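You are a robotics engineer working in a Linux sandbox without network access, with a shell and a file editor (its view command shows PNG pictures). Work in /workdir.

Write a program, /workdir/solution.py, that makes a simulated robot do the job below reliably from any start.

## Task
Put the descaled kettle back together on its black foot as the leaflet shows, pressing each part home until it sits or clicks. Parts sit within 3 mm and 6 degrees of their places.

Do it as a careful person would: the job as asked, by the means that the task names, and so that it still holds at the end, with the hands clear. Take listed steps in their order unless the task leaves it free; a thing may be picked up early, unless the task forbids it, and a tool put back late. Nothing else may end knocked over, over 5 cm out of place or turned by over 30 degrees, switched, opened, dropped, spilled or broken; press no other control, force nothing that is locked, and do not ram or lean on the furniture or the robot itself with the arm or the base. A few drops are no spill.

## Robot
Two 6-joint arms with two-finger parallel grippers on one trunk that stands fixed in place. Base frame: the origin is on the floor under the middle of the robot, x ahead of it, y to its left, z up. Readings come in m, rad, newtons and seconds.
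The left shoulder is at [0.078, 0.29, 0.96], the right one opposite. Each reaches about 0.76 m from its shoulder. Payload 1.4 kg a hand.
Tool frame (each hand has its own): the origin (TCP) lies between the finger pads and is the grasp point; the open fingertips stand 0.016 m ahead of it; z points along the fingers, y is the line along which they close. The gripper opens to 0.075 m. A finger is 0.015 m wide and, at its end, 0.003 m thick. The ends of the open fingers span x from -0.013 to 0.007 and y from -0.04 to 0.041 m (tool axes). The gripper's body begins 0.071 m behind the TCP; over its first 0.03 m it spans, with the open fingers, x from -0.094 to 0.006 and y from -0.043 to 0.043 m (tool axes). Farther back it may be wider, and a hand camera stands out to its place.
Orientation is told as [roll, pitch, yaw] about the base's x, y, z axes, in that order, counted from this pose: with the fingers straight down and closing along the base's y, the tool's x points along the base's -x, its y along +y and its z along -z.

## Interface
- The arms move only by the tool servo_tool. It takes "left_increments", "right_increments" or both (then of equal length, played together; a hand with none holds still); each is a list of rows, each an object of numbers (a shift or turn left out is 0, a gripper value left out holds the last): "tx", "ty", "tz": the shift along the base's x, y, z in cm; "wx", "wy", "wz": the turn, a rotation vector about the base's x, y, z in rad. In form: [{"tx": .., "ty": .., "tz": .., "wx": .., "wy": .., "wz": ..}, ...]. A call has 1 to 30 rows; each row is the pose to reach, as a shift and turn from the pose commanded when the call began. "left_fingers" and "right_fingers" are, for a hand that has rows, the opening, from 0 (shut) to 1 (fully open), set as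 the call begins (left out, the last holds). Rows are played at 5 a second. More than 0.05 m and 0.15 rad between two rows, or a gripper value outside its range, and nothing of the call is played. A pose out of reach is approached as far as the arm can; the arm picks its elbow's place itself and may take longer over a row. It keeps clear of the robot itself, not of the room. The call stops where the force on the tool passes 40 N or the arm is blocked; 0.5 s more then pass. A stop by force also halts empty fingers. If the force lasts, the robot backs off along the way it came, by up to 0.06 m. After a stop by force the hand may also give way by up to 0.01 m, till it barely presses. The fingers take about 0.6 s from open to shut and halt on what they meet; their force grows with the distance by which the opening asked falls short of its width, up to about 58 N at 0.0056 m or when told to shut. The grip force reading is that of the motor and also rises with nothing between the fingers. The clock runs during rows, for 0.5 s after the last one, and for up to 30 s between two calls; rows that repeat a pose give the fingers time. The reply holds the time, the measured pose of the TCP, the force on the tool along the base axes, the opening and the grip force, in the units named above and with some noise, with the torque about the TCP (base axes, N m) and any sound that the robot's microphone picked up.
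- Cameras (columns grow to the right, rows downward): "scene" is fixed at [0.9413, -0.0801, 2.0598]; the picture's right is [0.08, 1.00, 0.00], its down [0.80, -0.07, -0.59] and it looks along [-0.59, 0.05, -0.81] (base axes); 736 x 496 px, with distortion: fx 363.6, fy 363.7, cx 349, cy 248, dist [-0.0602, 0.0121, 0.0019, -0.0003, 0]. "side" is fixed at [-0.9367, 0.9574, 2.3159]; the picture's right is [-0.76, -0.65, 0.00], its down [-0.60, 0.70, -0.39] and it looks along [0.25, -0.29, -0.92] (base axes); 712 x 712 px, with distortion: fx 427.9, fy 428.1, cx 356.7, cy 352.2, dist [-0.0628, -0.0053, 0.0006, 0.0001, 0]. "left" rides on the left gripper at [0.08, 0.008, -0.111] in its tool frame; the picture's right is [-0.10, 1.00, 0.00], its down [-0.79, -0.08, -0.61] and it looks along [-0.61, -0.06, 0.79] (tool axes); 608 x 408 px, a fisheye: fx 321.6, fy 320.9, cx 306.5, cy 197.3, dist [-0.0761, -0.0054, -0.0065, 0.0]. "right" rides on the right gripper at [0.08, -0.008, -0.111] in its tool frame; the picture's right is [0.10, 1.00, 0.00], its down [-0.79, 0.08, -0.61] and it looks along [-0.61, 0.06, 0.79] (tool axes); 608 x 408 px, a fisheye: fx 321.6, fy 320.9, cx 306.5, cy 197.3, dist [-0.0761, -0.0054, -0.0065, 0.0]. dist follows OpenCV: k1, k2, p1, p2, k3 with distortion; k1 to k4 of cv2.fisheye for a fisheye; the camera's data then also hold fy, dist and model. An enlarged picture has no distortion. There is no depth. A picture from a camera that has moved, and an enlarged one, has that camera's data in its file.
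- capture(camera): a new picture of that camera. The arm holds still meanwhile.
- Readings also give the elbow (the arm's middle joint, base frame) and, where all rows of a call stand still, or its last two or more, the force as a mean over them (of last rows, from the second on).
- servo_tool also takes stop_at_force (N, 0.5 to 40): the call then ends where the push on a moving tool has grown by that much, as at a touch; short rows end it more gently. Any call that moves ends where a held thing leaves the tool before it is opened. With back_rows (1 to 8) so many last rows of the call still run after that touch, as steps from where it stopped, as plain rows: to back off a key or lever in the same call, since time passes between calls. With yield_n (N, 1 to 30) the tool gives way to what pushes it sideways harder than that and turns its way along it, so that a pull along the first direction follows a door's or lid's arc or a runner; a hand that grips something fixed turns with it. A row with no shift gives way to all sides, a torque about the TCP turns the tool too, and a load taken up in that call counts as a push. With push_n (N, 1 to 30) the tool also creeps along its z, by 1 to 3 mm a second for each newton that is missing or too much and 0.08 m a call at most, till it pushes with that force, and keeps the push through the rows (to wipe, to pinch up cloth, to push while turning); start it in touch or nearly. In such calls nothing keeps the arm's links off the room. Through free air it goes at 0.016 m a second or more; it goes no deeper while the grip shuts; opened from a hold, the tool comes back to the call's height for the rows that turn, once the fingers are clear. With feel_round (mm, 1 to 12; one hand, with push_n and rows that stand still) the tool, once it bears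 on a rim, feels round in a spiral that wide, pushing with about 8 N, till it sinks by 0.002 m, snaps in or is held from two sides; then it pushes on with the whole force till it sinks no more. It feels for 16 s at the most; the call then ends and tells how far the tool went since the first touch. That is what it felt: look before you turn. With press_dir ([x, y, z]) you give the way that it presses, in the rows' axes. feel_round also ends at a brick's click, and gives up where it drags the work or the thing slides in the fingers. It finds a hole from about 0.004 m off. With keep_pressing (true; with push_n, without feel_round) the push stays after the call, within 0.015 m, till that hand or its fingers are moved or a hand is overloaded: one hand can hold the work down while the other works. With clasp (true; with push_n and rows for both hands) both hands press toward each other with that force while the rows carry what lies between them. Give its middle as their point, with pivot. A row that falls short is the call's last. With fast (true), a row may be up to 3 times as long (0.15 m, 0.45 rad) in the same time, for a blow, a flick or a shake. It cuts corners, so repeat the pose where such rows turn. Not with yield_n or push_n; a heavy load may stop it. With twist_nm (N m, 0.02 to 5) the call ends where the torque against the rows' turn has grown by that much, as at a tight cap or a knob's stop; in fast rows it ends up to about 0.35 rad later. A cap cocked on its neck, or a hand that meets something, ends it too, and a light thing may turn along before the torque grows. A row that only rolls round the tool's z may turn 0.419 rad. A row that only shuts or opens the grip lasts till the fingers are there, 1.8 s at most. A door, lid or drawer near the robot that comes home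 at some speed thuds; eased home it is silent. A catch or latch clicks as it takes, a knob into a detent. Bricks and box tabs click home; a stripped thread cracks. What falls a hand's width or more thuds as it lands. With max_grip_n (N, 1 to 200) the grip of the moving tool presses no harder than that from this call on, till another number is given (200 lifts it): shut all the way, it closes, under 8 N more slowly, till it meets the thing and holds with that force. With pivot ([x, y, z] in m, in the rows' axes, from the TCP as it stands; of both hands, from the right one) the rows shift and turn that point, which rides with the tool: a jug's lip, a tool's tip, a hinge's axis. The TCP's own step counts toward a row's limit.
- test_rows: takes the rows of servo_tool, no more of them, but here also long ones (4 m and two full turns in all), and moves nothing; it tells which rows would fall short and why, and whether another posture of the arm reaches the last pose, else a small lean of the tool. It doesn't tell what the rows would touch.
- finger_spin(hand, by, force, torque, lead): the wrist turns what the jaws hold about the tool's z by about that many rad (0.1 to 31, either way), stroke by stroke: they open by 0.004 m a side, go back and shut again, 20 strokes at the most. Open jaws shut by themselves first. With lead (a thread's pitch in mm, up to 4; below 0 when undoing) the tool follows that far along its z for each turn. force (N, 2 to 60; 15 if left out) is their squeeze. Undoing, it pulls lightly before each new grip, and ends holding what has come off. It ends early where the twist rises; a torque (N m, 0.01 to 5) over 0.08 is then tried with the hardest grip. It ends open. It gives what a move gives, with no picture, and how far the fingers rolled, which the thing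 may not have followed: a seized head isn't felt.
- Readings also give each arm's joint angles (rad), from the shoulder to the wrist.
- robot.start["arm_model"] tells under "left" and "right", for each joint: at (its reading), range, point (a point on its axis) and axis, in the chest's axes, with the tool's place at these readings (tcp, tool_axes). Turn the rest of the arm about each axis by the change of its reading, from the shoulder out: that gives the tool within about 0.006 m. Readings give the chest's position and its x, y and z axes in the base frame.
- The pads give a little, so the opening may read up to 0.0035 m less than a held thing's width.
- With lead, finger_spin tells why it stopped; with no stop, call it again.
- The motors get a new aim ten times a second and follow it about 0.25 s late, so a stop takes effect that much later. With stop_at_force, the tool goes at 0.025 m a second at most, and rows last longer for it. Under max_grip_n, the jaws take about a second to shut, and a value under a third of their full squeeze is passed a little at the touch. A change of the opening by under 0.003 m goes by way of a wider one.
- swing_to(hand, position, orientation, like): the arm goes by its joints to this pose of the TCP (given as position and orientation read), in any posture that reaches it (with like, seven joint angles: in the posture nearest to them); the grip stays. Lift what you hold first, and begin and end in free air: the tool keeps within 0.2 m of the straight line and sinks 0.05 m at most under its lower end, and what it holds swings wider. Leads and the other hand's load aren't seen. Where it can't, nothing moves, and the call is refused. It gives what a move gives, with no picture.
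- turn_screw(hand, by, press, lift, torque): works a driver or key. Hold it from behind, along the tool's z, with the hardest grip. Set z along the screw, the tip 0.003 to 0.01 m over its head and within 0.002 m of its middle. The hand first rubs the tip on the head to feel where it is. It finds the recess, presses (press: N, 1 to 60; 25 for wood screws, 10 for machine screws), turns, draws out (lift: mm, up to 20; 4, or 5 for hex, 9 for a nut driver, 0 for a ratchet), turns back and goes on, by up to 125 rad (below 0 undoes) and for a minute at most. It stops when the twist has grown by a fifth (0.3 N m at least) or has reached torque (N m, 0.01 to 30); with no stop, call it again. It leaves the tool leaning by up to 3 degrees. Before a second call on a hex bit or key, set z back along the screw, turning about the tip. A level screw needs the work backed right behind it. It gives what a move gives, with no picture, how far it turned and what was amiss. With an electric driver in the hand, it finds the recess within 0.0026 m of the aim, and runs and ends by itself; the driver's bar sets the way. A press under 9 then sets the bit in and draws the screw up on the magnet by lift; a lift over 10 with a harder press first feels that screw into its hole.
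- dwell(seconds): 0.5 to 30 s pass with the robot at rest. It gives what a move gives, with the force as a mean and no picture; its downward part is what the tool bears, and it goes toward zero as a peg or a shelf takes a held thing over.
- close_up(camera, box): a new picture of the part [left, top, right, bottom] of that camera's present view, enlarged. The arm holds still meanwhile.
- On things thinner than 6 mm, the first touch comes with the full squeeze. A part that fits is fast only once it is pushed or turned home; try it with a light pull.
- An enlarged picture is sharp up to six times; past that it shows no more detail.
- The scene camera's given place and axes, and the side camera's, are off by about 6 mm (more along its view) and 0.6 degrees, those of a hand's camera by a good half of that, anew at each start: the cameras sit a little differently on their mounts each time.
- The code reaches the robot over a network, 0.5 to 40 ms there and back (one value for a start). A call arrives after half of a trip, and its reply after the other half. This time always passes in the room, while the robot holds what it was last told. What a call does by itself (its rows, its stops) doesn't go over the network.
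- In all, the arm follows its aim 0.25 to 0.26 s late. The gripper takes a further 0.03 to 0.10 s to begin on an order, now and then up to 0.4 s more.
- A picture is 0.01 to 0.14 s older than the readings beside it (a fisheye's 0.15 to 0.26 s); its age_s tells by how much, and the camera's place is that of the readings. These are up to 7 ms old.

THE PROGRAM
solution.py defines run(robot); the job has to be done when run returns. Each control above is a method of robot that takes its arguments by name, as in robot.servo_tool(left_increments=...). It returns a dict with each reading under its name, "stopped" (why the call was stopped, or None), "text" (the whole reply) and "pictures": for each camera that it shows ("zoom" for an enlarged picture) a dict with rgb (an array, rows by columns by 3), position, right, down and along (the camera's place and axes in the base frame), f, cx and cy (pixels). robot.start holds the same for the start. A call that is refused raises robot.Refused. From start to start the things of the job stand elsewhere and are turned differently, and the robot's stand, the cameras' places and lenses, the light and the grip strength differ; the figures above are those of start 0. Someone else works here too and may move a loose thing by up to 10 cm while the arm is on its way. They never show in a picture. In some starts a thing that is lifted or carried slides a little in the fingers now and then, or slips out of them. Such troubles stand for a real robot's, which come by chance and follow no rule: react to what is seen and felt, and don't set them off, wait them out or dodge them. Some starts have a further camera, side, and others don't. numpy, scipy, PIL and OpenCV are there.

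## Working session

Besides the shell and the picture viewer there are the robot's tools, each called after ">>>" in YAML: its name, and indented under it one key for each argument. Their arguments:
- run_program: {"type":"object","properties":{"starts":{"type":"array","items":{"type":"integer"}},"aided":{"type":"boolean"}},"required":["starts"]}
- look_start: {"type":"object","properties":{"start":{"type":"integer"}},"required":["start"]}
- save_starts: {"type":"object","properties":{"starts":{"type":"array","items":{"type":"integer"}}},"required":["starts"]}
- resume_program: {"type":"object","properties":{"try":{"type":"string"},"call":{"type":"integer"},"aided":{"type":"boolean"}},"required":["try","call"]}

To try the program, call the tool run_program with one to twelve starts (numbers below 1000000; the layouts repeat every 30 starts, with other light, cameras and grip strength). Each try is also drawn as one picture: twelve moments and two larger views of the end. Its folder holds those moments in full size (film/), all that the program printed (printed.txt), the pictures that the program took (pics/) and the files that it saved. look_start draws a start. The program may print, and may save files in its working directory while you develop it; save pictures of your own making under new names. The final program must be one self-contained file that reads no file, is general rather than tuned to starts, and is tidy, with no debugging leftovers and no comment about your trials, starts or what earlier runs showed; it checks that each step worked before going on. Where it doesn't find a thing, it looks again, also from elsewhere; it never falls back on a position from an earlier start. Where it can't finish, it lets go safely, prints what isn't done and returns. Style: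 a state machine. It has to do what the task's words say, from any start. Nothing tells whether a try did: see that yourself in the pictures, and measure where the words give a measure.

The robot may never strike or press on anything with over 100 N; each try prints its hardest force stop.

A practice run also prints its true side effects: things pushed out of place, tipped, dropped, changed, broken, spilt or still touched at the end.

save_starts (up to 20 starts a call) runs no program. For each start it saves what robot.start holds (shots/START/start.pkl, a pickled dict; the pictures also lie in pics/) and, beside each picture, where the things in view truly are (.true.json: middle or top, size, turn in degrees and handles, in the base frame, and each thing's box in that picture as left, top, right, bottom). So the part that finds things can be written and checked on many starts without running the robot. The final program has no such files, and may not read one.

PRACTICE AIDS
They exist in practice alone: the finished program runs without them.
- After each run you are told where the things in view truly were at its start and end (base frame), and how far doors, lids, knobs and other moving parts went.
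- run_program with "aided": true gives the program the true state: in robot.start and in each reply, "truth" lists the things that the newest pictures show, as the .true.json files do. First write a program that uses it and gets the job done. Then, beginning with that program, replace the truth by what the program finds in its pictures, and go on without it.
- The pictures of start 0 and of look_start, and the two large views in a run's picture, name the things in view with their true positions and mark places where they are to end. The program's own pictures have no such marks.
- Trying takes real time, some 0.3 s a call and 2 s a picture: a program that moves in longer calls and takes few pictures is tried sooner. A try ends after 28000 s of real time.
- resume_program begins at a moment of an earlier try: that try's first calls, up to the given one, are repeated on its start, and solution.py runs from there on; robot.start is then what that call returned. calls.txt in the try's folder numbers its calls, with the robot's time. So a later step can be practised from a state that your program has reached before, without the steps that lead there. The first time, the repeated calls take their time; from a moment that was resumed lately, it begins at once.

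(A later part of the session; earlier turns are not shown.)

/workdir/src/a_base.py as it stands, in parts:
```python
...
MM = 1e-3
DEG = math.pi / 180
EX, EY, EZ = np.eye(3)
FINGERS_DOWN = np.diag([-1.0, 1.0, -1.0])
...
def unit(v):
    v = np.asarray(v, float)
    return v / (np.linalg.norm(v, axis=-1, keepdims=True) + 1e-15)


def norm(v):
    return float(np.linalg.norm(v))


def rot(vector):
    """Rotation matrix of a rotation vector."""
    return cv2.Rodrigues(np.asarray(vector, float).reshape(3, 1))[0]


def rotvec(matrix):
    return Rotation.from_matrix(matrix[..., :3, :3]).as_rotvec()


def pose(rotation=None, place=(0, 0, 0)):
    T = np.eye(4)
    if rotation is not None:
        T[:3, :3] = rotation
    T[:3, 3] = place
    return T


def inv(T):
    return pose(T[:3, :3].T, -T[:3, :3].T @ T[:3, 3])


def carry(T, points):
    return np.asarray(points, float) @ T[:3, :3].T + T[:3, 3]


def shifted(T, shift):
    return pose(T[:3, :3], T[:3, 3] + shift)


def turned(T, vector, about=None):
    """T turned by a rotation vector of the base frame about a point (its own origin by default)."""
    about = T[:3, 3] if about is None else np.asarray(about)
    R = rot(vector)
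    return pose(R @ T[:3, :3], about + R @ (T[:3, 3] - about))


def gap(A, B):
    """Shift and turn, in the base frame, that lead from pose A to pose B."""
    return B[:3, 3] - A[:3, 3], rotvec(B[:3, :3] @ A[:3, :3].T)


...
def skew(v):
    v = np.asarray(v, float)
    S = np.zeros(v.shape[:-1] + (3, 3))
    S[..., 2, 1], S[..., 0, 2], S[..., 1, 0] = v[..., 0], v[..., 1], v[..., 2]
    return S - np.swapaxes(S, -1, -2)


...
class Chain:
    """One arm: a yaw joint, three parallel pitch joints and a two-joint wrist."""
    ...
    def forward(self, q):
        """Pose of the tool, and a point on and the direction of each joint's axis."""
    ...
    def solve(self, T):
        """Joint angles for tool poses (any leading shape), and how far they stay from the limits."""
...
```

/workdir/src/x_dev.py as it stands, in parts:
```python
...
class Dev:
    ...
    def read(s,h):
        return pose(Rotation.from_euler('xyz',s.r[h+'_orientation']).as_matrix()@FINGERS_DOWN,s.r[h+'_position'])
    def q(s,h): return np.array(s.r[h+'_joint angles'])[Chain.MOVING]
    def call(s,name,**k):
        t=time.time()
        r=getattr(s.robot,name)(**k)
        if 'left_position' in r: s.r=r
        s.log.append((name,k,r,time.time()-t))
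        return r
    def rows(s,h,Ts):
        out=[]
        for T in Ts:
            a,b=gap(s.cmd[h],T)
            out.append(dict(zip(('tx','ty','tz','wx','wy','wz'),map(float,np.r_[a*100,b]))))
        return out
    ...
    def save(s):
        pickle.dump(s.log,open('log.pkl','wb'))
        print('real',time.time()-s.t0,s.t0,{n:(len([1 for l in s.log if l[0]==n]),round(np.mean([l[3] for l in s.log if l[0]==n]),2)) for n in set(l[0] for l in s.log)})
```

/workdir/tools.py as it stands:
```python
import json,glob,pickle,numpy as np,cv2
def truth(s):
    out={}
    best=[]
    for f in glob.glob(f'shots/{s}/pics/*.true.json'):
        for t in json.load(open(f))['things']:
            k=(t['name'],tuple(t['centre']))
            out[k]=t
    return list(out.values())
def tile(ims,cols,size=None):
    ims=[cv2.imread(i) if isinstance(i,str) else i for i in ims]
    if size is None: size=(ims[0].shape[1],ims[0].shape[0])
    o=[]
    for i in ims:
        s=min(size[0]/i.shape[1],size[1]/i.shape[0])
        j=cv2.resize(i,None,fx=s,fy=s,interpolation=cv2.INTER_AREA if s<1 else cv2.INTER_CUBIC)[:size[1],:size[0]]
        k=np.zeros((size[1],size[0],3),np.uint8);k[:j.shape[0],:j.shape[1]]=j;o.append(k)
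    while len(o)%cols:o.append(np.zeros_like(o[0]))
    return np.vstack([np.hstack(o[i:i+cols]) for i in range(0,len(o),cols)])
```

```bash
cd /workdir; cat > src/b_camera.py <<'E'


# ----------------------------------------------------------------- cameras

class Lens:
    """Maps between a camera's own frame (right, down, along) and its pixels."""

    def __init__(self, data):
        self.focal = np.array([data["f"], data.get("fy", data["f"])], float)
        self.centre = np.array([data["cx"], data["cy"]], float)
        self.model = data.get("model")
        self.dist = np.array(data.get("dist", np.zeros(5)), float)
        self.size = np.array(data["rgb"].shape[1::-1])

    def _fisheye(self, angle):
        k, t = self.dist, angle * angle
        return 1 + t * (k[0] + t * (k[1] + t * (k[2] + t * k[3])))

    def _radial(self, p):
        k1, k2, p1, p2, k3 = self.dist
        x, y = p[..., 0], p[..., 1]
        r = np.minimum(x * x + y * y, 2.5)
        k = 1 + r * (k1 + r * (k2 + r * k3))
        return np.stack([x * k + 2 * p1 * x * y + p2 * (r + 2 * x * x),
                         y * k + 2 * p2 * x * y + p1 * (r + 2 * y * y)], -1)

    def pixels(self, points):
        if self.model == "fisheye":
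            r = np.hypot(points[..., 0], points[..., 1]) + 1e-12
            angle = np.arctan2(r, points[..., 2])
            flat = points[..., :2] * (angle * self._fisheye(np.minimum(angle, 1.3)) / r)[..., None]
        else:
            flat = points[..., :2] / np.maximum(points[..., 2:], 1e-4)
            if self.model:
                flat = self._radial(flat)
        return flat * self.focal + self.centre

    def rays(self, pixels):
        seen = (np.asarray(pixels, float) - self.centre) / self.focal
        if self.model == "fisheye":
            r = np.linalg.norm(seen, axis=-1, keepdims=True) + 1e-12
            angle = r
            for _ in range(12):
                angle = r / self._fisheye(np.minimum(angle, 1.3))
            return np.concatenate([seen / r * np.sin(angle), np.cos(angle)], -1)
        flat = seen
        for _ in range(12 if self.model else 0):
            flat = flat + seen - self._radial(flat)
        return unit(np.concatenate([flat, np.ones_like(flat[..., :1])], -1))


def given_pose(data):
    """The camera's pose as the robot reports it."""
    return pose(rot(rotvec(np.array([data["right"], data["down"], data["along"]], float).T)), data["position"])
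E
cat > sfm.py <<'E'
import sys,pickle
for f in ('a_base','b_camera'): exec(open(f'/workdir/src/{f}.py').read())
import scipy.sparse as sp, scipy.sparse.linalg as spl
np.set_printoptions(precision=2,suppress=True,linewidth=200)
run=sys.argv[1]
log=pickle.load(open(f'runs/{run}/log.pkl','rb'))
V=[];last=log[0][2];prev=last
for n,k,r,t in log:
    if 'left_position' in r: prev=last;last=r
    for c,p in r['pictures'].items():
        if c in('left','right'): V.append(dict(h=c,p=p,L=Lens(p),T=given_pose(p),r=last,prev=prev))
sift=cv2.SIFT_create(contrastThreshold=0.012)
for h in ('left','right'):
    st=np.array([v['p']['rgb'].mean(2) for v in V if v['h']==h])
    m=cv2.erode((np.percentile(st,75,axis=0)>75).astype(np.uint8),np.ones((9,9)))
    for v in V:
        if v['h']==h:
            g=cv2.cvtColor(v['p']['rgb'],cv2.COLOR_RGB2GRAY)
            kp,de=sift.detectAndCompute(g,m); v['uv']=np.array([k.pt for k in kp])-0.25;v['de']=np.sqrt(de/de.sum(1,keepdims=True));v['ray']=v['L'].rays(v['uv'])
obs=[];X=[]
bf=cv2.BFMatcher()
for i,j in itertools.combinations(range(len(V)),2):
    a,b=V[i],V[j]
    M=np.array([(m.queryIdx,m.trainIdx) for m,n in bf.knnMatch(a['de'],b['de'],k=2) if m.distance<0.75*n.distance]).reshape(-1,2).astype(int)
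    if len(M)<12: continue
    ra,rb=a['ray'][M[:,0]],b['ray'][M[:,1]]
    E,ok=cv2.findEssentialMat(ra[:,:2]/ra[:,2:],rb[:,:2]/rb[:,2:],np.eye(3),cv2.RANSAC,0.999,0.005)
    if ok is None or ok.sum()<12: continue
    for (u,w) in M[ok.ravel()>0]:
        da=a['T'][:3,:3]@a['ray'][u];db=b['T'][:3,:3]@b['ray'][w]
        if da[2]>-0.1 or db[2]>-0.1: continue
        pa=a['T'][:3,3]+da*(0.75-a['T'][2,3])/da[2];pb=b['T'][:3,3]+db*(0.75-b['T'][2,3])/db[2]
        if norm(pa-pb)>0.25: continue
        obs+= [(i,len(X),*a['ray'][u]),(j,len(X),*b['ray'][w])];X.append((pa+pb)/2)
obs=np.array(obs);X=np.array(X);ci=obs[:,0].astype(int);pi=obs[:,1].astype(int);ray=obs[:,2:]
T=np.array([v['T'] for v in V]);T0=T.copy();nc=len(V)
for it in range(40):
    d=X[pi]-T[ci,:3,3];L=np.linalg.norm(d,axis=1);u=d/L[:,None];w=np.einsum('nij,nj->ni',T[ci,:3,:3],ray)
    res=u-w;e=np.linalg.norm(res,axis=1);c=max(0.001,0.05*0.8**it);W=1/(1+(e/c)**2)/0.002**2
    P=(np.eye(3)-u[:,:,None]*u[:,None,:])/L[:,None,None]
    Jc=np.concatenate([-P,skew(w)],2)
    Hp=np.zeros((len(X),3,3));np.add.at(Hp,pi,W[:,None,None]*P@P);Hp+=np.eye(3)*30;Hi=np.linalg.inv(Hp)
    gp=np.zeros((len(X),3));np.add.at(gp,pi,W[:,None]*np.einsum('nij,ni->nj',P,res))
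    B=W[:,None,None]*Jc.transpose(0,2,1)@P
    H=np.zeros((nc,nc,6,6));g=np.zeros((nc,6))
    np.add.at(H,(ci,ci),W[:,None,None]*Jc.transpose(0,2,1)@Jc);np.add.at(g,ci,W[:,None]*np.einsum('nij,ni->nj',Jc,res)-np.einsum('nij,nj->ni',B@Hi[pi],gp[pi]))
    for s in (0,1):
        for t in (0,1): np.add.at(H,(ci[s::2],ci[t::2]),-B[s::2]@Hi@B[t::2].transpose(0,2,1))
    pw=np.r_[[1/0.015**2]*3,[1/0.07**2]*3]
    for i in range(nc): H[i,i]+=np.diag(pw);g[i]+=pw*np.r_[gap(T0[i],T[i])]
    dx=-np.linalg.solve(H.transpose(0,2,1,3).reshape(6*nc,-1),g.ravel()).reshape(nc,6)
    np.add.at(gp,pi,np.einsum('nij,ni->nj',B,dx[ci]));X-=np.clip(np.einsum('nij,nj->ni',Hi,gp),-.03,.03)
    for i in range(nc): T[i]=turned(shifted(T[i],dx[i,:3]),dx[i,3:])
cnt=np.bincount(ci[e<0.002],minlength=nc)
print(len(X),np.median(e)*321,cnt)
for v,t,c in zip(V,T,cnt): v['Tb']=t;v['n']=c;[v.pop(k) for k in('de','uv','ray','L')]
pickle.dump(V,open(f'runs/{run}/sfm.pkl','wb'))
E
for s in 0 4 6; do python3 sfm.py 004_start$s; done
cat > fiterr.py <<'E'
import sys,pickle
for f in ('a_base','b_camera'): exec(open(f'/workdir/src/{f}.py').read())
from scipy.optimize import least_squares
np.set_printoptions(precision=2,suppress=True,linewidth=200)
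am=pickle.load(open('shots/0/start.pkl','rb'))['arm_model'];ch={h:Chain(am[h],np.array([0,0,.96])) for h in am}
for s in (0,4,6):
  V=[v for v in pickle.load(open(f'runs/004_start{s}/sfm.pkl','rb')) if v['n']>40]
  for v in V:
    h=v['h'];v['q']=np.array(v['r'][h+'_joint angles'])[Chain.MOVING]
    v['R']=pose(Rotation.from_euler('xyz',v['r'][h+'_orientation']).as_matrix()@FINGERS_DOWN,v['r'][h+'_position'])
  print('fk-read',np.std([np.r_[gap(ch[v['h']].forward(v['q'])[0],v['R'])] for v in V],0)*1000)
  def f(x):
    o=[]
    for v in V:
        y=x[7:19] if v['h']=='left' else x[19:31]
        c=ch[v['h']]
        T=c.forward(v['q']+y[:6]*DEG)[0]@inv(c.forward(v['q'])[0])@v['T']@pose(rot(y[9:]*DEG),y[6:9]*MM)
        B=v['Tb'].copy();c0=np.array([.4,0,.75]);B[:3,3]=c0+(B[:3,3]-c0)*(1+x[6]/100);B=shifted(turned(B,x[3:6]*DEG,c0),x[:3]*MM)
        a,b=gap(T,B);o+=list(a/MM)+list(b/DEG*5)
    return np.r_[o,x[:7]*0.01,x[7:]*np.tile([.3]*6+[.3]*3+[3]*3,2)]
  r=least_squares(f,np.zeros(31),loss='soft_l1')
  print(s,len(V),r.x[:7],'\n',r.x[7:19],'\n',r.x[19:],'\n rms',r.fun[:-31].reshape(-1,6).std(0)/[1,1,1,5,5,5])
E
python3 fiterr.py
```

```text
30785 0.10316645662152277 [ 170  826  874  580 1539 2376  485 1674  566 1832 1757 1327  647  801  277   50  255  750 1786 1914   21 1189  244 1609 1131 1249  771  274 1680  217 1443 1206 1203 1964 1267 1273 1861  816 1047
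 1911  189 1641 1588 1698 1696  615 1194 1863 2096  939]
39853 0.0982611170986527 [ 458  860  397  431 1578 2529  326 1793  425 1768 2000  914  678  531  315   15  195  356 1669 1784   17  720  334  835  934 1262 1149  262 3078  274 2510 1948 2098 3250 2074 2672 2731 1254 2062
 3224  379 2654 2620 2549 2455  991 2208 3270 3158 1784]
33072 0.10262496200687238 [ 234  759  756  607 1466 1942  345 1202  424 1431 1631 1025  840  413  303   24  190  578 1474 1602   70  823  224 1056  758  952  812  231 2362  244 2213 1641 1585 2722 1371 2005 2019  860 1567
 2334  216 1879 2168 2278 1997  724 1461 2655 2595 1433]
fk-read [0.24 0.21 0.27 0.92 1.05 1.06]
0 49 [-30.26  -7.33  22.07   0.02   2.08  -2.13  -7.76] 
 [ 1.3   0.44 -0.01 -1.3  -0.37 -1.35 -1.57  0.45 -3.33 -0.28  0.14  0.18] 
 [-2.29  0.3   1.38  2.09 -0.43  1.57 -1.72  2.62 -4.96  0.11  0.08  0.13] 
 rms [0.97 1.02 1.93 0.19 0.19 0.23]
fk-read [0.26 0.29 0.3  0.91 1.22 1.13]
4 48 [-19.86   9.86  34.44  -0.19  -0.61  -0.29 -10.13] 
 [-1.36  0.18  0.81 -0.14 -0.43 -0.94  0.53 -1.   -4.34 -0.11 -0.23 -0.18] 
 [ 1.33  0.32  0.36 -2.88  2.2   2.57  1.21 -0.91 -8.09 -0.1   0.07  0.05] 
 rms [1.11 1.14 1.85 0.16 0.22 0.22]
fk-read [0.22 0.26 0.27 0.72 1.   1.03]
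6 49 [-38.39   3.63  22.73  -0.2    3.13  -0.85 -10.01] 
 [-1.21  0.76  1.42  1.23 -2.14 -3.85 -2.7   1.93  2.97 -0.19 -0.02  0.08] 
 [-0.32  0.64  1.4   0.08 -0.48 -0.83  1.3   1.52 -0.23 -0.13 -0.   -0.05] 
 rms [1.02 1.61 1.34 0.17 0.18 0.22]
```

```bash
cd /workdir; cat > fiterr.py <<'E'
import sys,pickle
for f in ('a_base','b_camera'): exec(open(f'/workdir/src/{f}.py').read())
from scipy.optimize import least_squares
np.set_printoptions(precision=2,suppress=True,linewidth=200)
am=pickle.load(open('shots/0/start.pkl','rb'))['arm_model'];ch={h:Chain(am[h],np.array([0,0,.96])) for h in am}
def grav(c,q):
    T,P,A=c.forward(q)
    ms=[(1,1.3,(P[1]+P[2])/2),(2,1.0,(P[2]+P[3])/2),(3,0.45,(P[3]+P[4])/2),(4,0.4,P[5]),(5,0.65,carry(T,[-0.03,0,-0.08]))]
    return np.array([sum(A[j]@np.cross(p-P[j],-9.81*m*EZ) for l,m,p in ms if l>=j) for j in range(6)])
for s in (0,4,6):
  V=[v for v in pickle.load(open(f'runs/004_start{s}/sfm.pkl','rb'))[2:] if v['n']>150]
  for v in V:
    h=v['h'];v['q']=np.array(v['r'][h+'_joint angles'])[Chain.MOVING];v['dq']=v['q']-np.array(v['prev'][h+'_joint angles'])[Chain.MOVING]
    v['g']=grav(ch[h],v['q']);v['X']=inv(ch[h].forward(v['q'])[0])@v['T']
  feats={'none':lambda v:[],'dir':lambda v:[np.sign(v['dq'])],'g':lambda v:[v['g']],'sg':lambda v:[np.tanh(v['g']/0.02)],'q':lambda v:[v['q']-[0,.5,1.2,1.1,1.57,0]],'dir+g':lambda v:[np.sign(v['dq']),v['g']],'dir+q':lambda v:[np.sign(v['dq']),v['q']-[0,.5,1.2,1.1,1.57,0]],'sg+q':lambda v:[np.tanh(v['g']/0.02),v['q']-[0,.5,1.2,1.1,1.57,0]]}
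  for nm,ff in feats.items():
    k=len(ff(V[0]));N=12+6*k
    for v in V:v['f']=np.array(ff(v)).reshape(k,6)
    def f(x):
      o=[]
      for v in V:
        y=x[7:7+N] if v['h']=='left' else x[7+N:]
        c=ch[v['h']]
        T=c.forward(v['q']+(y[:6]+(y[12:].reshape(k,6)*v['f']).sum(0))*DEG)[0]@v['X']@pose(rot(y[9:12]*DEG),y[6:9]*MM)
        B=v['Tb'].copy();c0=np.array([.4,0,.75]);B[:3,3]=c0+(B[:3,3]-c0)*(1+x[6]/100);B=shifted(turned(B,x[3:6]*DEG,c0),x[:3]*MM)
        a,b=gap(T,B);o+=list(a/MM)+list(b/DEG*5)
      return np.r_[o,x[:7]*0.001,x[7:]*np.tile([.1]*6+[.1]*3+[1]*3+[.2]*6*k,2)]
    r=least_squares(f,np.zeros(7+2*N),max_nfev=6)
    print(s,nm,len(V),'rms',r.fun[:-7-2*N].reshape(-1,6).std(0)/[1,1,1,5,5,5],r.x[19:7+N],r.x[19+N:])
E
python3 fiterr.py
```

```text
0 none 46 rms [1.59 1.72 1.67 0.24 0.19 0.19] [] []
0 dir 46 rms [1.45 1.44 1.69 0.22 0.18 0.17] [-0.12 -0.11 -0.17 -0.07 -0.09 -0.07] [-0.25  0.02  0.06  0.05 -0.04 -0.01]
0 g 46 rms [1.54 1.73 1.5  0.23 0.17 0.18] [ 0.   -0.    0.61 -0.23  0.1   0.1 ] [ 0.   -0.03  0.61 -0.45  0.91  0.72]
0 sg 46 rms [1.54 1.68 1.67 0.23 0.16 0.18] [-0.    0.49  0.81  0.33  0.06  0.05] [0.   0.6  1.25 0.18 0.07 0.12]
0 q 46 rms [1.45 1.59 1.53 0.21 0.23 0.2 ] [-0.26 -0.46 -0.28 -0.17 -0.23 -0.15] [-0.66  0.31  0.79  0.34 -0.61 -0.  ]
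0 dir+g 46 rms [1.4  1.44 1.47 0.21 0.17 0.17] [-0.12 -0.11 -0.19 -0.04 -0.11 -0.08 -0.   -0.03  0.62 -0.36 -0.24  0.02] [-0.25  0.02  0.05  0.11  0.05  0.01 -0.   -0.04  0.63 -0.26  1.25  0.97]
0 dir+q 46 rms [1.39 1.42 1.49 0.21 0.23 0.16] [-0.12 -0.12 -0.24 -0.07 -0.12 -0.06 -0.06 -0.2   0.26  0.13  0.16 -0.15] [-0.2  -0.01 -0.01  0.11  0.04  0.09 -0.32  0.33  0.87  0.04 -0.72 -0.1 ]
0 sg+q 46 rms [1.42 1.54 1.53 0.21 0.22 0.19] [-0.    0.51  0.9   0.36  0.1  -0.12 -0.32 -0.44 -0.17  0.1   0.09 -0.23] [ 0.    0.82  0.84  0.16  0.01  0.16 -0.64  0.27  0.7   0.47 -0.59  0.12]
4 none 46 rms [1.97 1.6  1.9  0.17 0.24 0.22] [] []
4 dir 46 rms [1.91 1.47 1.87 0.13 0.25 0.18] [-0.15 -0.16 -0.12 -0.1  -0.17 -0.13] [-0.13 -0.01  0.01  0.02 -0.06 -0.03]
4 g 46 rms [1.84 1.58 1.72 0.13 0.21 0.22] [-0.   -0.03  0.88 -0.3   0.77 -0.33] [-0.    0.03  0.83 -0.7   0.78  0.86]
4 sg 46 rms [1.91 1.55 1.87 0.14 0.23 0.21] [-0.    0.68  1.85  0.41  0.15 -0.01] [-0.    0.56  1.82  0.12  0.03  0.12]
4 q 46 rms [1.88 1.53 1.85 0.14 0.25 0.22] [-0.49 -0.83 -0.31 -0.22 -0.69 -0.22] [-0.07  0.56  0.5   0.26 -0.38 -0.06]
4 dir+g 46 rms [1.76 1.41 1.62 0.12 0.23 0.17] [-0.15 -0.15 -0.15 -0.05 -0.13 -0.13  0.   -0.04  0.94 -0.38  0.38 -0.48] [-0.13 -0.06  0.    0.03 -0.01 -0.01 -0.    0.04  0.86 -0.68  0.81  0.69]
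4 dir+q 46 rms [1.86 1.43 1.8  0.13 0.26 0.17] [-0.11 -0.12 -0.15 -0.08 -0.15 -0.11 -0.29 -0.66 -0.08 -0.07 -0.27 -0.21] [-0.16 -0.07 -0.03  0.02 -0.02 -0.02  0.19  0.68  0.56  0.21 -0.31 -0.03]
4 sg+q 46 rms [1.78 1.44 1.81 0.12 0.25 0.22] [-0.    0.79  1.78  0.46  0.11 -0.31 -0.64 -0.86 -0.24  0.12 -0.39 -0.42] [-0.    0.64  1.69  0.25 -0.05  0.27 -0.03  0.48  0.35  0.46 -0.57  0.14]
6 none 46 rms [2.24 2.34 2.76 0.47 0.29 0.24] [] []
6 dir 46 rms [2.12 2.16 2.79 0.45 0.3  0.22] [-0.2  -0.17 -0.07 -0.05 -0.   -0.09] [-0.24 -0.07 -0.    0.04  0.04 -0.01]
6 g 46 rms [2.22 2.31 2.22 0.49 0.33 0.24] [ 0.   -0.12  0.69 -0.35 -1.37 -0.26] [-0.   -0.07  0.49 -0.71  0.65  0.52]
6 sg 46 rms [2.2  2.24 2.72 0.46 0.27 0.24] [-0.    1.19  0.93  0.3  -0.05 -0.05] [-0.    0.81  1.21  0.04  0.    0.12]
6 q 46 rms [2.06 2.11 2.21 0.43 0.4  0.29] [-0.68 -1.04  0.25  0.42  0.65 -0.3 ] [-0.72  0.01  0.82  0.78 -0.4  -0.01]
6 dir+g 46 rms [2.13 2.08 2.26 0.46 0.32 0.23] [-0.2  -0.13 -0.16 -0.01 -0.13 -0.09  0.   -0.13  0.74 -0.37 -1.64 -0.29] [-0.25 -0.01 -0.03  0.06  0.12  0.01  0.   -0.08  0.5  -0.6   1.23  0.61]
6 dir+q 46 rms [2.02 1.98 2.25 0.41 0.4  0.26] [-0.12 -0.12 -0.22 -0.07 -0.22 -0.07 -0.46 -0.89  0.6   0.6   1.28 -0.31] [-0.18 -0.05 -0.1   0.04  0.09  0.1  -0.42  0.09  1.02  0.66 -0.69 -0.1 ]
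6 sg+q 46 rms [1.99 1.99 2.18 0.39 0.4  0.29] [-0.    1.37  0.73  0.49  0.32 -0.46 -0.89 -0.99  0.38  0.78  1.53 -0.59] [-0.    1.03  0.84  0.06 -0.06  0.22 -0.71 -0.07  0.71  0.78 -0.66  0.15]
```

```bash
cd /workdir; cat >> src/x_dev.py <<'E'
    off={'left':np.array([1.3,0.44,0,-1.3,-0.37,-1.35])*DEG,'right':np.array([-2.29,.3,1.38,2.09,-.43,1.57])*DEG}
    def true(s,h): return s.ch[h].forward(s.q(h)+s.off[h])[0]
    def raw(s,h,T): return s.ch[h].forward(s.ch[h].solve(T)[0]-s.off[h])[0]
    def mount(s,h):
        st=pickle.load(open('/workdir/shots/0/start.pkl','rb'))
        R=pose(Rotation.from_euler('xyz',st[h+'_orientation']).as_matrix()@FINGERS_DOWN,st[h+'_position'])
        return inv(R)@given_pose(st['pictures'][h]),Lens(st['pictures'][h])
    def zoom(s,h,p,rad):
        X,L=s.mount(h);c=carry(inv(s.true(h)@X),p);u=L.pixels(c);w=rad/norm(c)*321
        b=np.clip([u[0]-w,u[1]-w,u[0]+w,u[1]+w],0,[607,407,607,407])
        try: return s.call('close_up',camera=h,box=[int(x) for x in b])
        except s.robot.Refused as e: print('refused',e)
    def view(s,h,p,az,el,dist,zmin=0.8):
        X,L=s.mount(h);best=None
        for daz,dele,dd,up,roll in itertools.product((0,-15,15,-30,30,-50,50),(0,-10,10,-20),(0,.03,.06,.1),(-22,-10,0),(0,-20,20)):
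            a,e=(az+daz)*DEG,(el+dele)*DEG
            z=np.array([math.cos(a)*math.cos(e),math.sin(a)*math.cos(e),-math.sin(e)]);x=unit(np.cross(EZ,z))
            T=pose(np.array([x,np.cross(z,x),z]).T@rot(EZ*roll*DEG)@rot(EX*up*DEG),p-z*(dist+dd))@inv(X)
            c=abs(daz)+abs(dele)*1.5+dd*400+abs(roll)*.3+abs(up+10)*.1
            if T[2,3]<zmin or (best and c>best[0]) or s.ch[h].solve(T)[1]<0.1: continue
            best=(c,T)
        if not best: print('no view',p);return False
        s.hop(h,best[1]);return True
    def hop(s,h,T,z=0.92):
        T=s.raw(h,T);A=s.cmd[h].copy();B=T.copy();A[2,3]=max(A[2,3],z);B[2,3]=max(B[2,3],z)
        c=s.ch[h];qs=[np.clip(c.solve(x)[0],c.limits[:,0]+.05,c.limits[:,1]-.05) for x in (s.cmd[h],A,B,T)]
        Ts=[]
        for a,b in zip(qs,qs[1:]):
            g=gap(c.forward(a)[0],c.forward(b)[0]);n=math.ceil(max(norm(g[0])/.035,norm(g[1])/.11,np.abs(a-b).max()/.12)-1e-3)
            Ts+=[c.forward(a+(b-a)*(i+1)/n)[0] for i in range(n)]
        Ts+=[Ts[-1]]
        for i in range(0,len(Ts),30):
            r=s.call('servo_tool',**{h+'_increments':s.rows(h,Ts[i:i+30])});s.cmd[h]=Ts[i:i+30][-1]
            if r['stopped'] or 'out of reach' in r['text']: print('!!',r['stopped'],[l for l in r['text'].split('\n') if 'reach' in l])
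E
cat > /tmp/e.py <<'E'
def run(robot):
    d=Dev(robot)
    P={t['name']:t for t in robot.start['truth']}
    def shoot(h,n,views,zmin):
        for az,el,dist in views:
            if d.view(h,np.array(P[n]['centre']),az,el,dist,zmin):
                d.zoom(h,np.array(P[n]['centre']),max(P[n]['size'])*0.6+0.008);print(len(d.log)-1,n,end='; ')
    shoot('left','steel jug',[(0,70,.22),(-50,55,.2),(60,55,.2),(0,30,.25),(-70,30,.25),(80,30,.25),(-120,55,.2),(120,55,.2)],0.905)
    shoot('left','seal ring',[(0,60,.17),(0,25,.2)],0.8)
    shoot('left','heating plate',[(-40,60,.17),(-20,25,.2)],0.8)
    shoot('left','kettle foot',[(-30,60,.17),(-10,30,.2),(40,50,.17)],0.83)
    d.hop('left',pose(FINGERS_DOWN,[0.27,0.4,0.95]))
    shoot('right','kettle foot',[(70,45,.2)],0.87)
    for n in ('lid knob','pilot lens','switch block','steam pipe','water gauge','dished lid'):
        shoot('right',n,[(0,60,.15),(50,35,.15)],0.875)
    for n in ('rocker cap','control block','thermostat'):
        shoot('right',n,[(-10,60,.15),(-10,25,.18)],0.80)
    for n in ('limescale filter','kettle handle'):
        shoot('right',n,[(0,70,.17),(50,35,.18),(-60,35,.18),(-110,50,.18),(100,50,.18)],0.81)
    d.save()
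E
cat src/a_base.py src/b_camera.py src/x_dev.py /tmp/e.py > solution.py
```

```text
(no output)
```

>>> run_program:
  starts: [0]
  aided: true

```text
start 0: the program ran to its end; ended at 156 s after 89 calls; force stops 0; side effects: none; picture: runs/005_start0/film.png
truly, at the start (base frame, m): kettle foot middle [0.555, -0.026, 0.765], turned 176.0 degrees; control block middle [0.483, -0.515, 0.747], turned -151.0 degrees; heating plate middle [0.398, -0.021, 0.753], turned -92.0 degrees; seal ring middle [0.426, 0.431, 0.756], turned -108.0 degrees; limescale filter middle [0.4, -0.543, 0.744], turned 139.0 degrees; steam pipe middle [0.538, -0.215, 0.783], turned -90.0 degrees; water gauge middle [0.518, -0.275, 0.796], turned -90.0 degrees; thermostat middle [0.342, -0.428, 0.749], turned 129.0 degrees; thermostat middle [0.532, -0.415, 0.757], turned 121.0 degrees; steel jug middle [0.467, 0.225, 0.81], turned 32.0 degrees; kettle handle middle [0.357, -0.234, 0.761], turned -138.0 degrees; switch block middle [0.472, -0.249, 0.758], turned -153.0 degrees; pilot lens middle [0.586, -0.173, 0.749], turned 149.0 degrees; rocker cap middle [0.568, -0.458, 0.748], turned -52.0 degrees; dished lid middle [0.613, -0.326, 0.763], turned -177.0 degrees; lid knob middle [0.524, -0.129, 0.75], turned -39.0 degrees
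truly, at the end (base frame, m): kettle foot middle [0.555, -0.026, 0.765], turned 176.0 degrees; control block middle [0.483, -0.515, 0.747], turned -151.0 degrees; heating plate middle [0.398, -0.021, 0.753], turned -92.0 degrees; seal ring middle [0.426, 0.431, 0.756], turned -108.0 degrees; limescale filter middle [0.4, -0.543, 0.744], turned 139.0 degrees; steam pipe middle [0.538, -0.215, 0.783], turned -90.0 degrees; water gauge middle [0.518, -0.275, 0.796], turned -90.0 degrees; thermostat middle [0.342, -0.428, 0.749], turned 129.0 degrees; thermostat middle [0.532, -0.415, 0.757], turned 121.0 degrees; steel jug middle [0.467, 0.225, 0.81], turned 32.0 degrees; kettle handle middle [0.357, -0.234, 0.761], turned -138.0 degrees; switch block middle [0.472, -0.249, 0.758], turned -153.0 degrees; pilot lens middle [0.586, -0.173, 0.749], turned 149.0 degrees; rocker cap middle [0.568, -0.458, 0.748], turned -52.0 degrees; dished lid middle [0.613, -0.326, 0.763], turned -177.0 degrees; lid knob middle [0.524, -0.129, 0.75], turned -39.0 degrees
49]
41 switch block; 43 switch block; 45 steam pipe; 47 steam pipe; 49 water gauge; 51 water gauge; 53 dished lid; 55 dished lid; 57 rocker cap; 59 rocker cap; 61 control block; 63 control block; 65 thermostat; 67 thermostat; 69 limescale filter; !! stopped in row 18 (right hand): the arm was blocked; the commanded pose is now the measured one []
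71 limescale filter; !! stopped in row 3 (right hand): the arm was blocked; the commanded pose is now the measured one ['right hand out of reach, approached as far as the arm can: row 3 (row 3: joint 4 at its end (1 is at the shoulder); short by 0.011 m and 0.0 rad)']
refused the box must be [left, top, right, bottom]
72 limescale filter; !! None ['right hand out of reach, approached as far as the arm can: row 4 (row 4: joint 4 at its end (1 is at the shoulder); short by 0.022 m and 0.0 rad)']
refused the box must be [left, top, right, bottom]
73 limescale filter; !! None ['right hand out of reach, approached as far as the arm can: row 1 (row 1: joint 4 at its end (1 is at the shoulder); short by 0.029 m and 0.0 rad)']
!! None ['right hand out of reach, approached as far as the arm can: row 1 (row 1: joint 4 at its end (1 is at the shoulder); short by 0.006 m and 0.105 rad)']
refused the box must be [left, top, right, bottom]
75 limescale filter; !! None ['right hand out of reach, approached as far as the arm can: row 1 (row 1: joint 4 at its end (1 is at the shoulder); short by 0.02 m and 0.017 rad)']
77 kettle handle; !! None ['right hand out of reach, approached as far as the arm can: row 1 (row 1: joint 4 at its end (1 is at the shoulder); short by 0.029 m and 0.0 rad)']
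79 kettle handle; !! None ['right hand out of reach, approached as far as the arm can: row 1 (row 1: joint 4 at its end (1 is at the shoulder); short by 0.017 m and 0.0 rad)']
81 kettle handle; !! None ['right hand out of reach, approached as far as the arm can: row 1 (row 1: joint 4 at its end (1 is at the shoulder); short by 0.024 m and 0.0 rad)']
83 kettle handle; !! None ['right hand out of reach, approached as far as the arm can: row 1 (row 1: joint 4 at its end (1 is at the shoulder); short by 0.021 m and 0.0 rad)']
!! None ['right hand out of reach, approached as far as the arm can: row 1 (row 1: joint 4 at its end (1 is at the shoulder); short by 0.004 m and 0.105 rad)']
86 kettle handle; real 107.73106145858765 1797974703.8311803 {'start': (1, np.float64(0.0)), 'servo_tool': (47, np.float64(1.52)), 'close_up': (39, np.float64(0.85))}
```

```bash
cd /workdir; head -c 500 runs/005_start0/printed.txt; cat >> tools.py <<'E'
def gam(f,g=0.65):
    i=cv2.imread(f) if isinstance(f,str) else f
    return ((i/255.)**g*255).astype(np.uint8)
def zs(run,ns,cols,size=(500,500),g=0.65,flip=True,out='/tmp/a.png'):
    ims=[gam(glob.glob(f'runs/{run}/pics/{n:03d}_*.png')[0],g) for n in ns]
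    if flip: ims=[i[::-1,::-1] for i in ims]
    cv2.imwrite(out,tile(ims,cols,size))
E
python3 -c "
from tools import *
zs('005_start0',range(2,17,2),4,(480,480))"
```

```text
2 steel jug; 4 steel jug; 6 steel jug; 8 steel jug; 10 steel jug; 12 steel jug; 15 steel jug; 18 steel jug; 20 seal ring; 22 seal ring; 24 heating plate; 26 heating plate; 28 kettle foot; 30 kettle foot; 32 kettle foot; 35 kettle foot; 37 lid knob; no view [ 0.524 -0.129  0.75 ]
39 pilot lens; no view [ 0.586 -0.173  0.749]
41 switch block; 43 switch block; 45 steam pipe; 47 steam pipe; 49 water gauge; 51 water gauge; 53 dished lid; 55 dished lid; 57 rocker cap; 59 rocker cap; 61 control block; Traceback (most recent call last):
  File "<string>", line 3, in <module>
    zs('005_start0',range(2,17,2),4,(480,480))
    ~~^^^^^^^^^^^^^^^^^^^^^^^^^^^^^^^^^^^^^^^^
  File "/workdir/tools.py", line 24, in zs
    ims=[gam(glob.glob(f'runs/{run}/pics/{n:03d}_*.png')[0],g) for n in ns]
             ~~~~~~~~~~~~~~~~~~~~~~~~~~~~~~~~~~~~~~~~~~~^^^
IndexError: list index out of range
```

View /tmp/a.png

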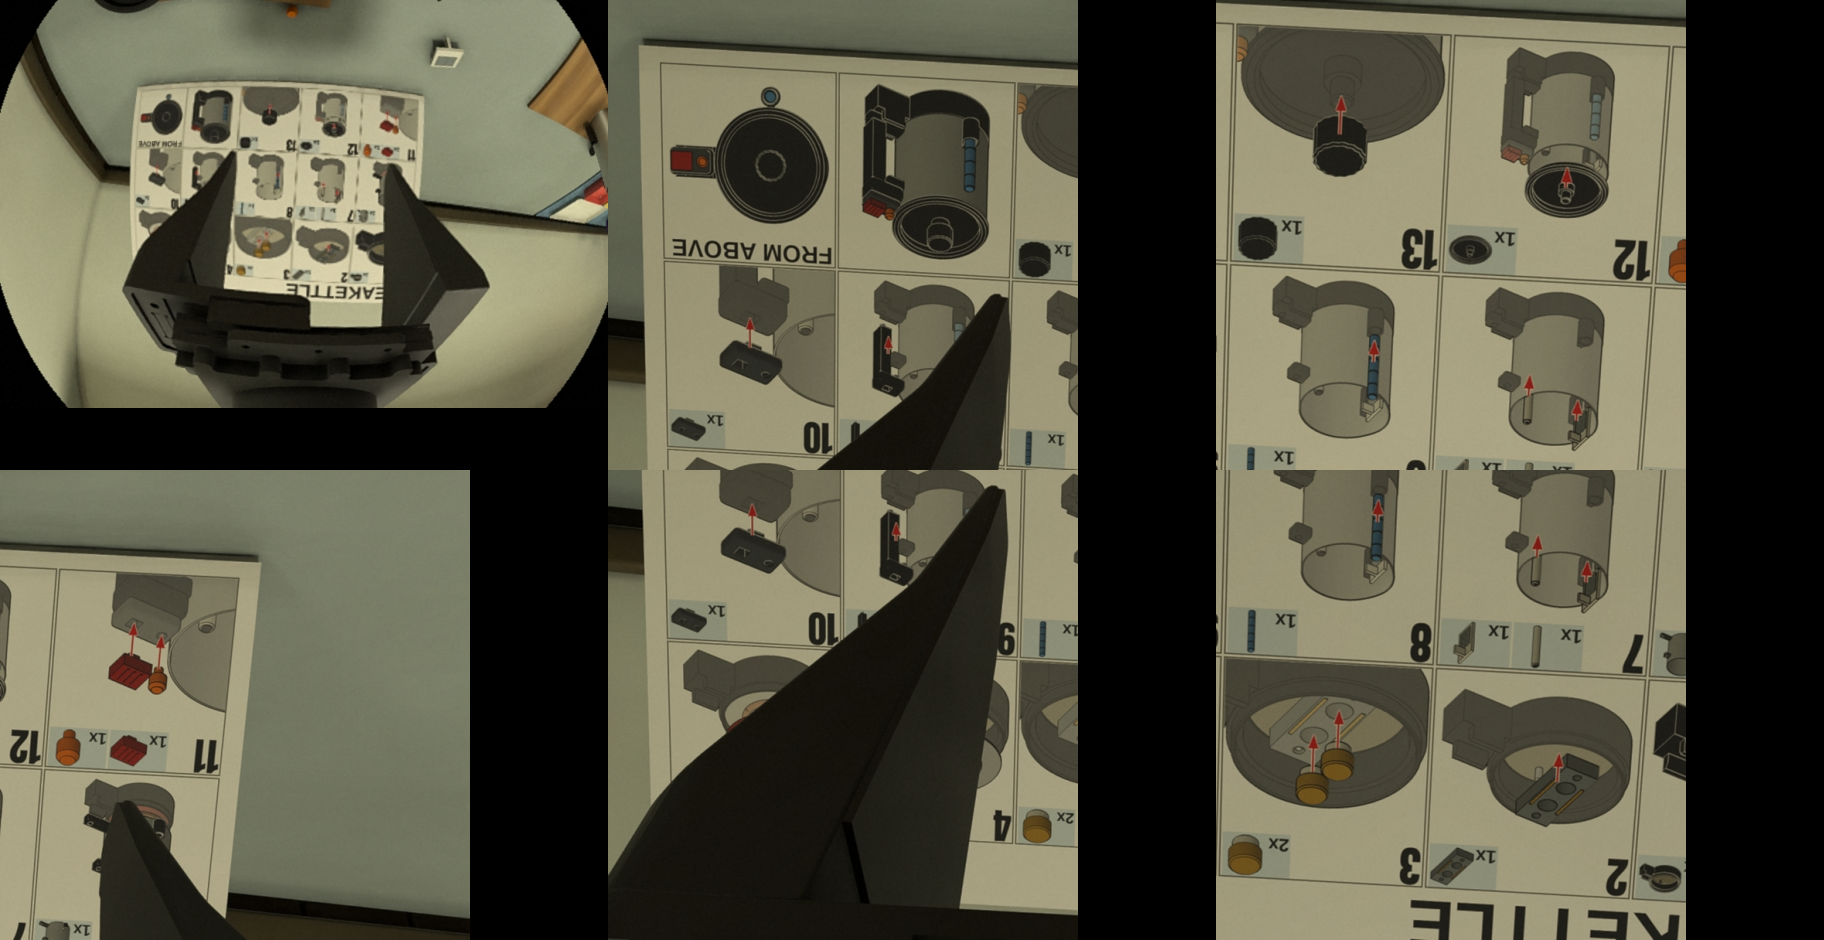

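```bash
cd /workdir; rm /tmp/a.png; python3 -c "
from tools import *
zs('005_start0',[2,4,6,8,10,12,15,18],4,(480,440))
zs('005_start0',[20,22,24,26,28,30,32,35],4,(480,440),out='/tmp/b.png')
zs('005_start0',[37,39,41,43,45,47,51,53,55,57,59,61,63,65,67,69,77,79],6,(330,330),out='/tmp/c.png')
"
```

```text
Traceback (most recent call last):
  File "<string>", line 3, in <module>
    zs('005_start0',[2,4,6,8,10,12,15,18],4,(480,440))
    ~~^^^^^^^^^^^^^^^^^^^^^^^^^^^^^^^^^^^^^^^^^^^^^^^^
  File "/workdir/tools.py", line 24, in zs
    ims=[gam(glob.glob(f'runs/{run}/pics/{n:03d}_*.png')[0],g) for n in ns]
             ~~~~~~~~~~~~~~~~~~~~~~~~~~~~~~~~~~~~~~~~~~~^^^
IndexError: list index out of range
```

View /tmp/a.png

```text
The path /tmp/a.png does not exist. Please provide a valid path.
```

View /tmp/b.png

```text
The path /tmp/b.png does not exist. Please provide a valid path.
```

View /tmp/c.png

```text
The path /tmp/c.png does not exist. Please provide a valid path.
```

```bash
cd /workdir; ls runs/005_start0/pics | grep png | tr '\n' ' '; cat >> tools.py <<'E'
def zs(run,ns,cols,size=(500,500),g=0.65,flip=True,out='/tmp/a.png'):
    log=pickle.load(open(f'runs/{run}/log.pkl','rb'))
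    ims=[gam(list(log[n][2]['pictures'].values())[0]['rgb'][:,:,::-1],g) for n in ns]
    if flip: ims=[i[::-1,::-1] for i in ims]
    cv2.imwrite(out,tile(ims,cols,size))
E
python3 -c "
from tools import *
zs('005_start0',[2,4,6,8,10,12,15,18],4,(480,440))
zs('005_start0',[20,22,24,26,28,30,32,35],4,(480,440),out='/tmp/b.png')
zs('005_start0',[37,39,41,43,45,47,51,53,55,57,59,61,63,65,67,69,77,79],6,(330,330),out='/tmp/c.png')
"
```

```text
000_left.png 000_right.png 000_scene.png 000_side.png 002_zoom.png 005_zoom.png 007_zoom.png 010_zoom.png 012_zoom.png 015_zoom.png 019_zoom.png 023_zoom.png 026_zoom.png 028_zoom.png 031_zoom.png 033_zoom.png 036_zoom.png 038_zoom.png 041_zoom.png 045_zoom.png 047_zoom.png 050_zoom.png 052_zoom.png 055_zoom.png 057_zoom.png 060_zoom.png 062_zoom.png 065_zoom.png 067_zoom.png 070_zoom.png 072_zoom.png 075_zoom.png 077_zoom.png 080_zoom.png 082_zoom.png 085_zoom.png 087_zoom.png 090_zoom.png 096_zoom.png 098_zoom.png 100_zoom.png 102_zoom.png 106_zoom.png 
```

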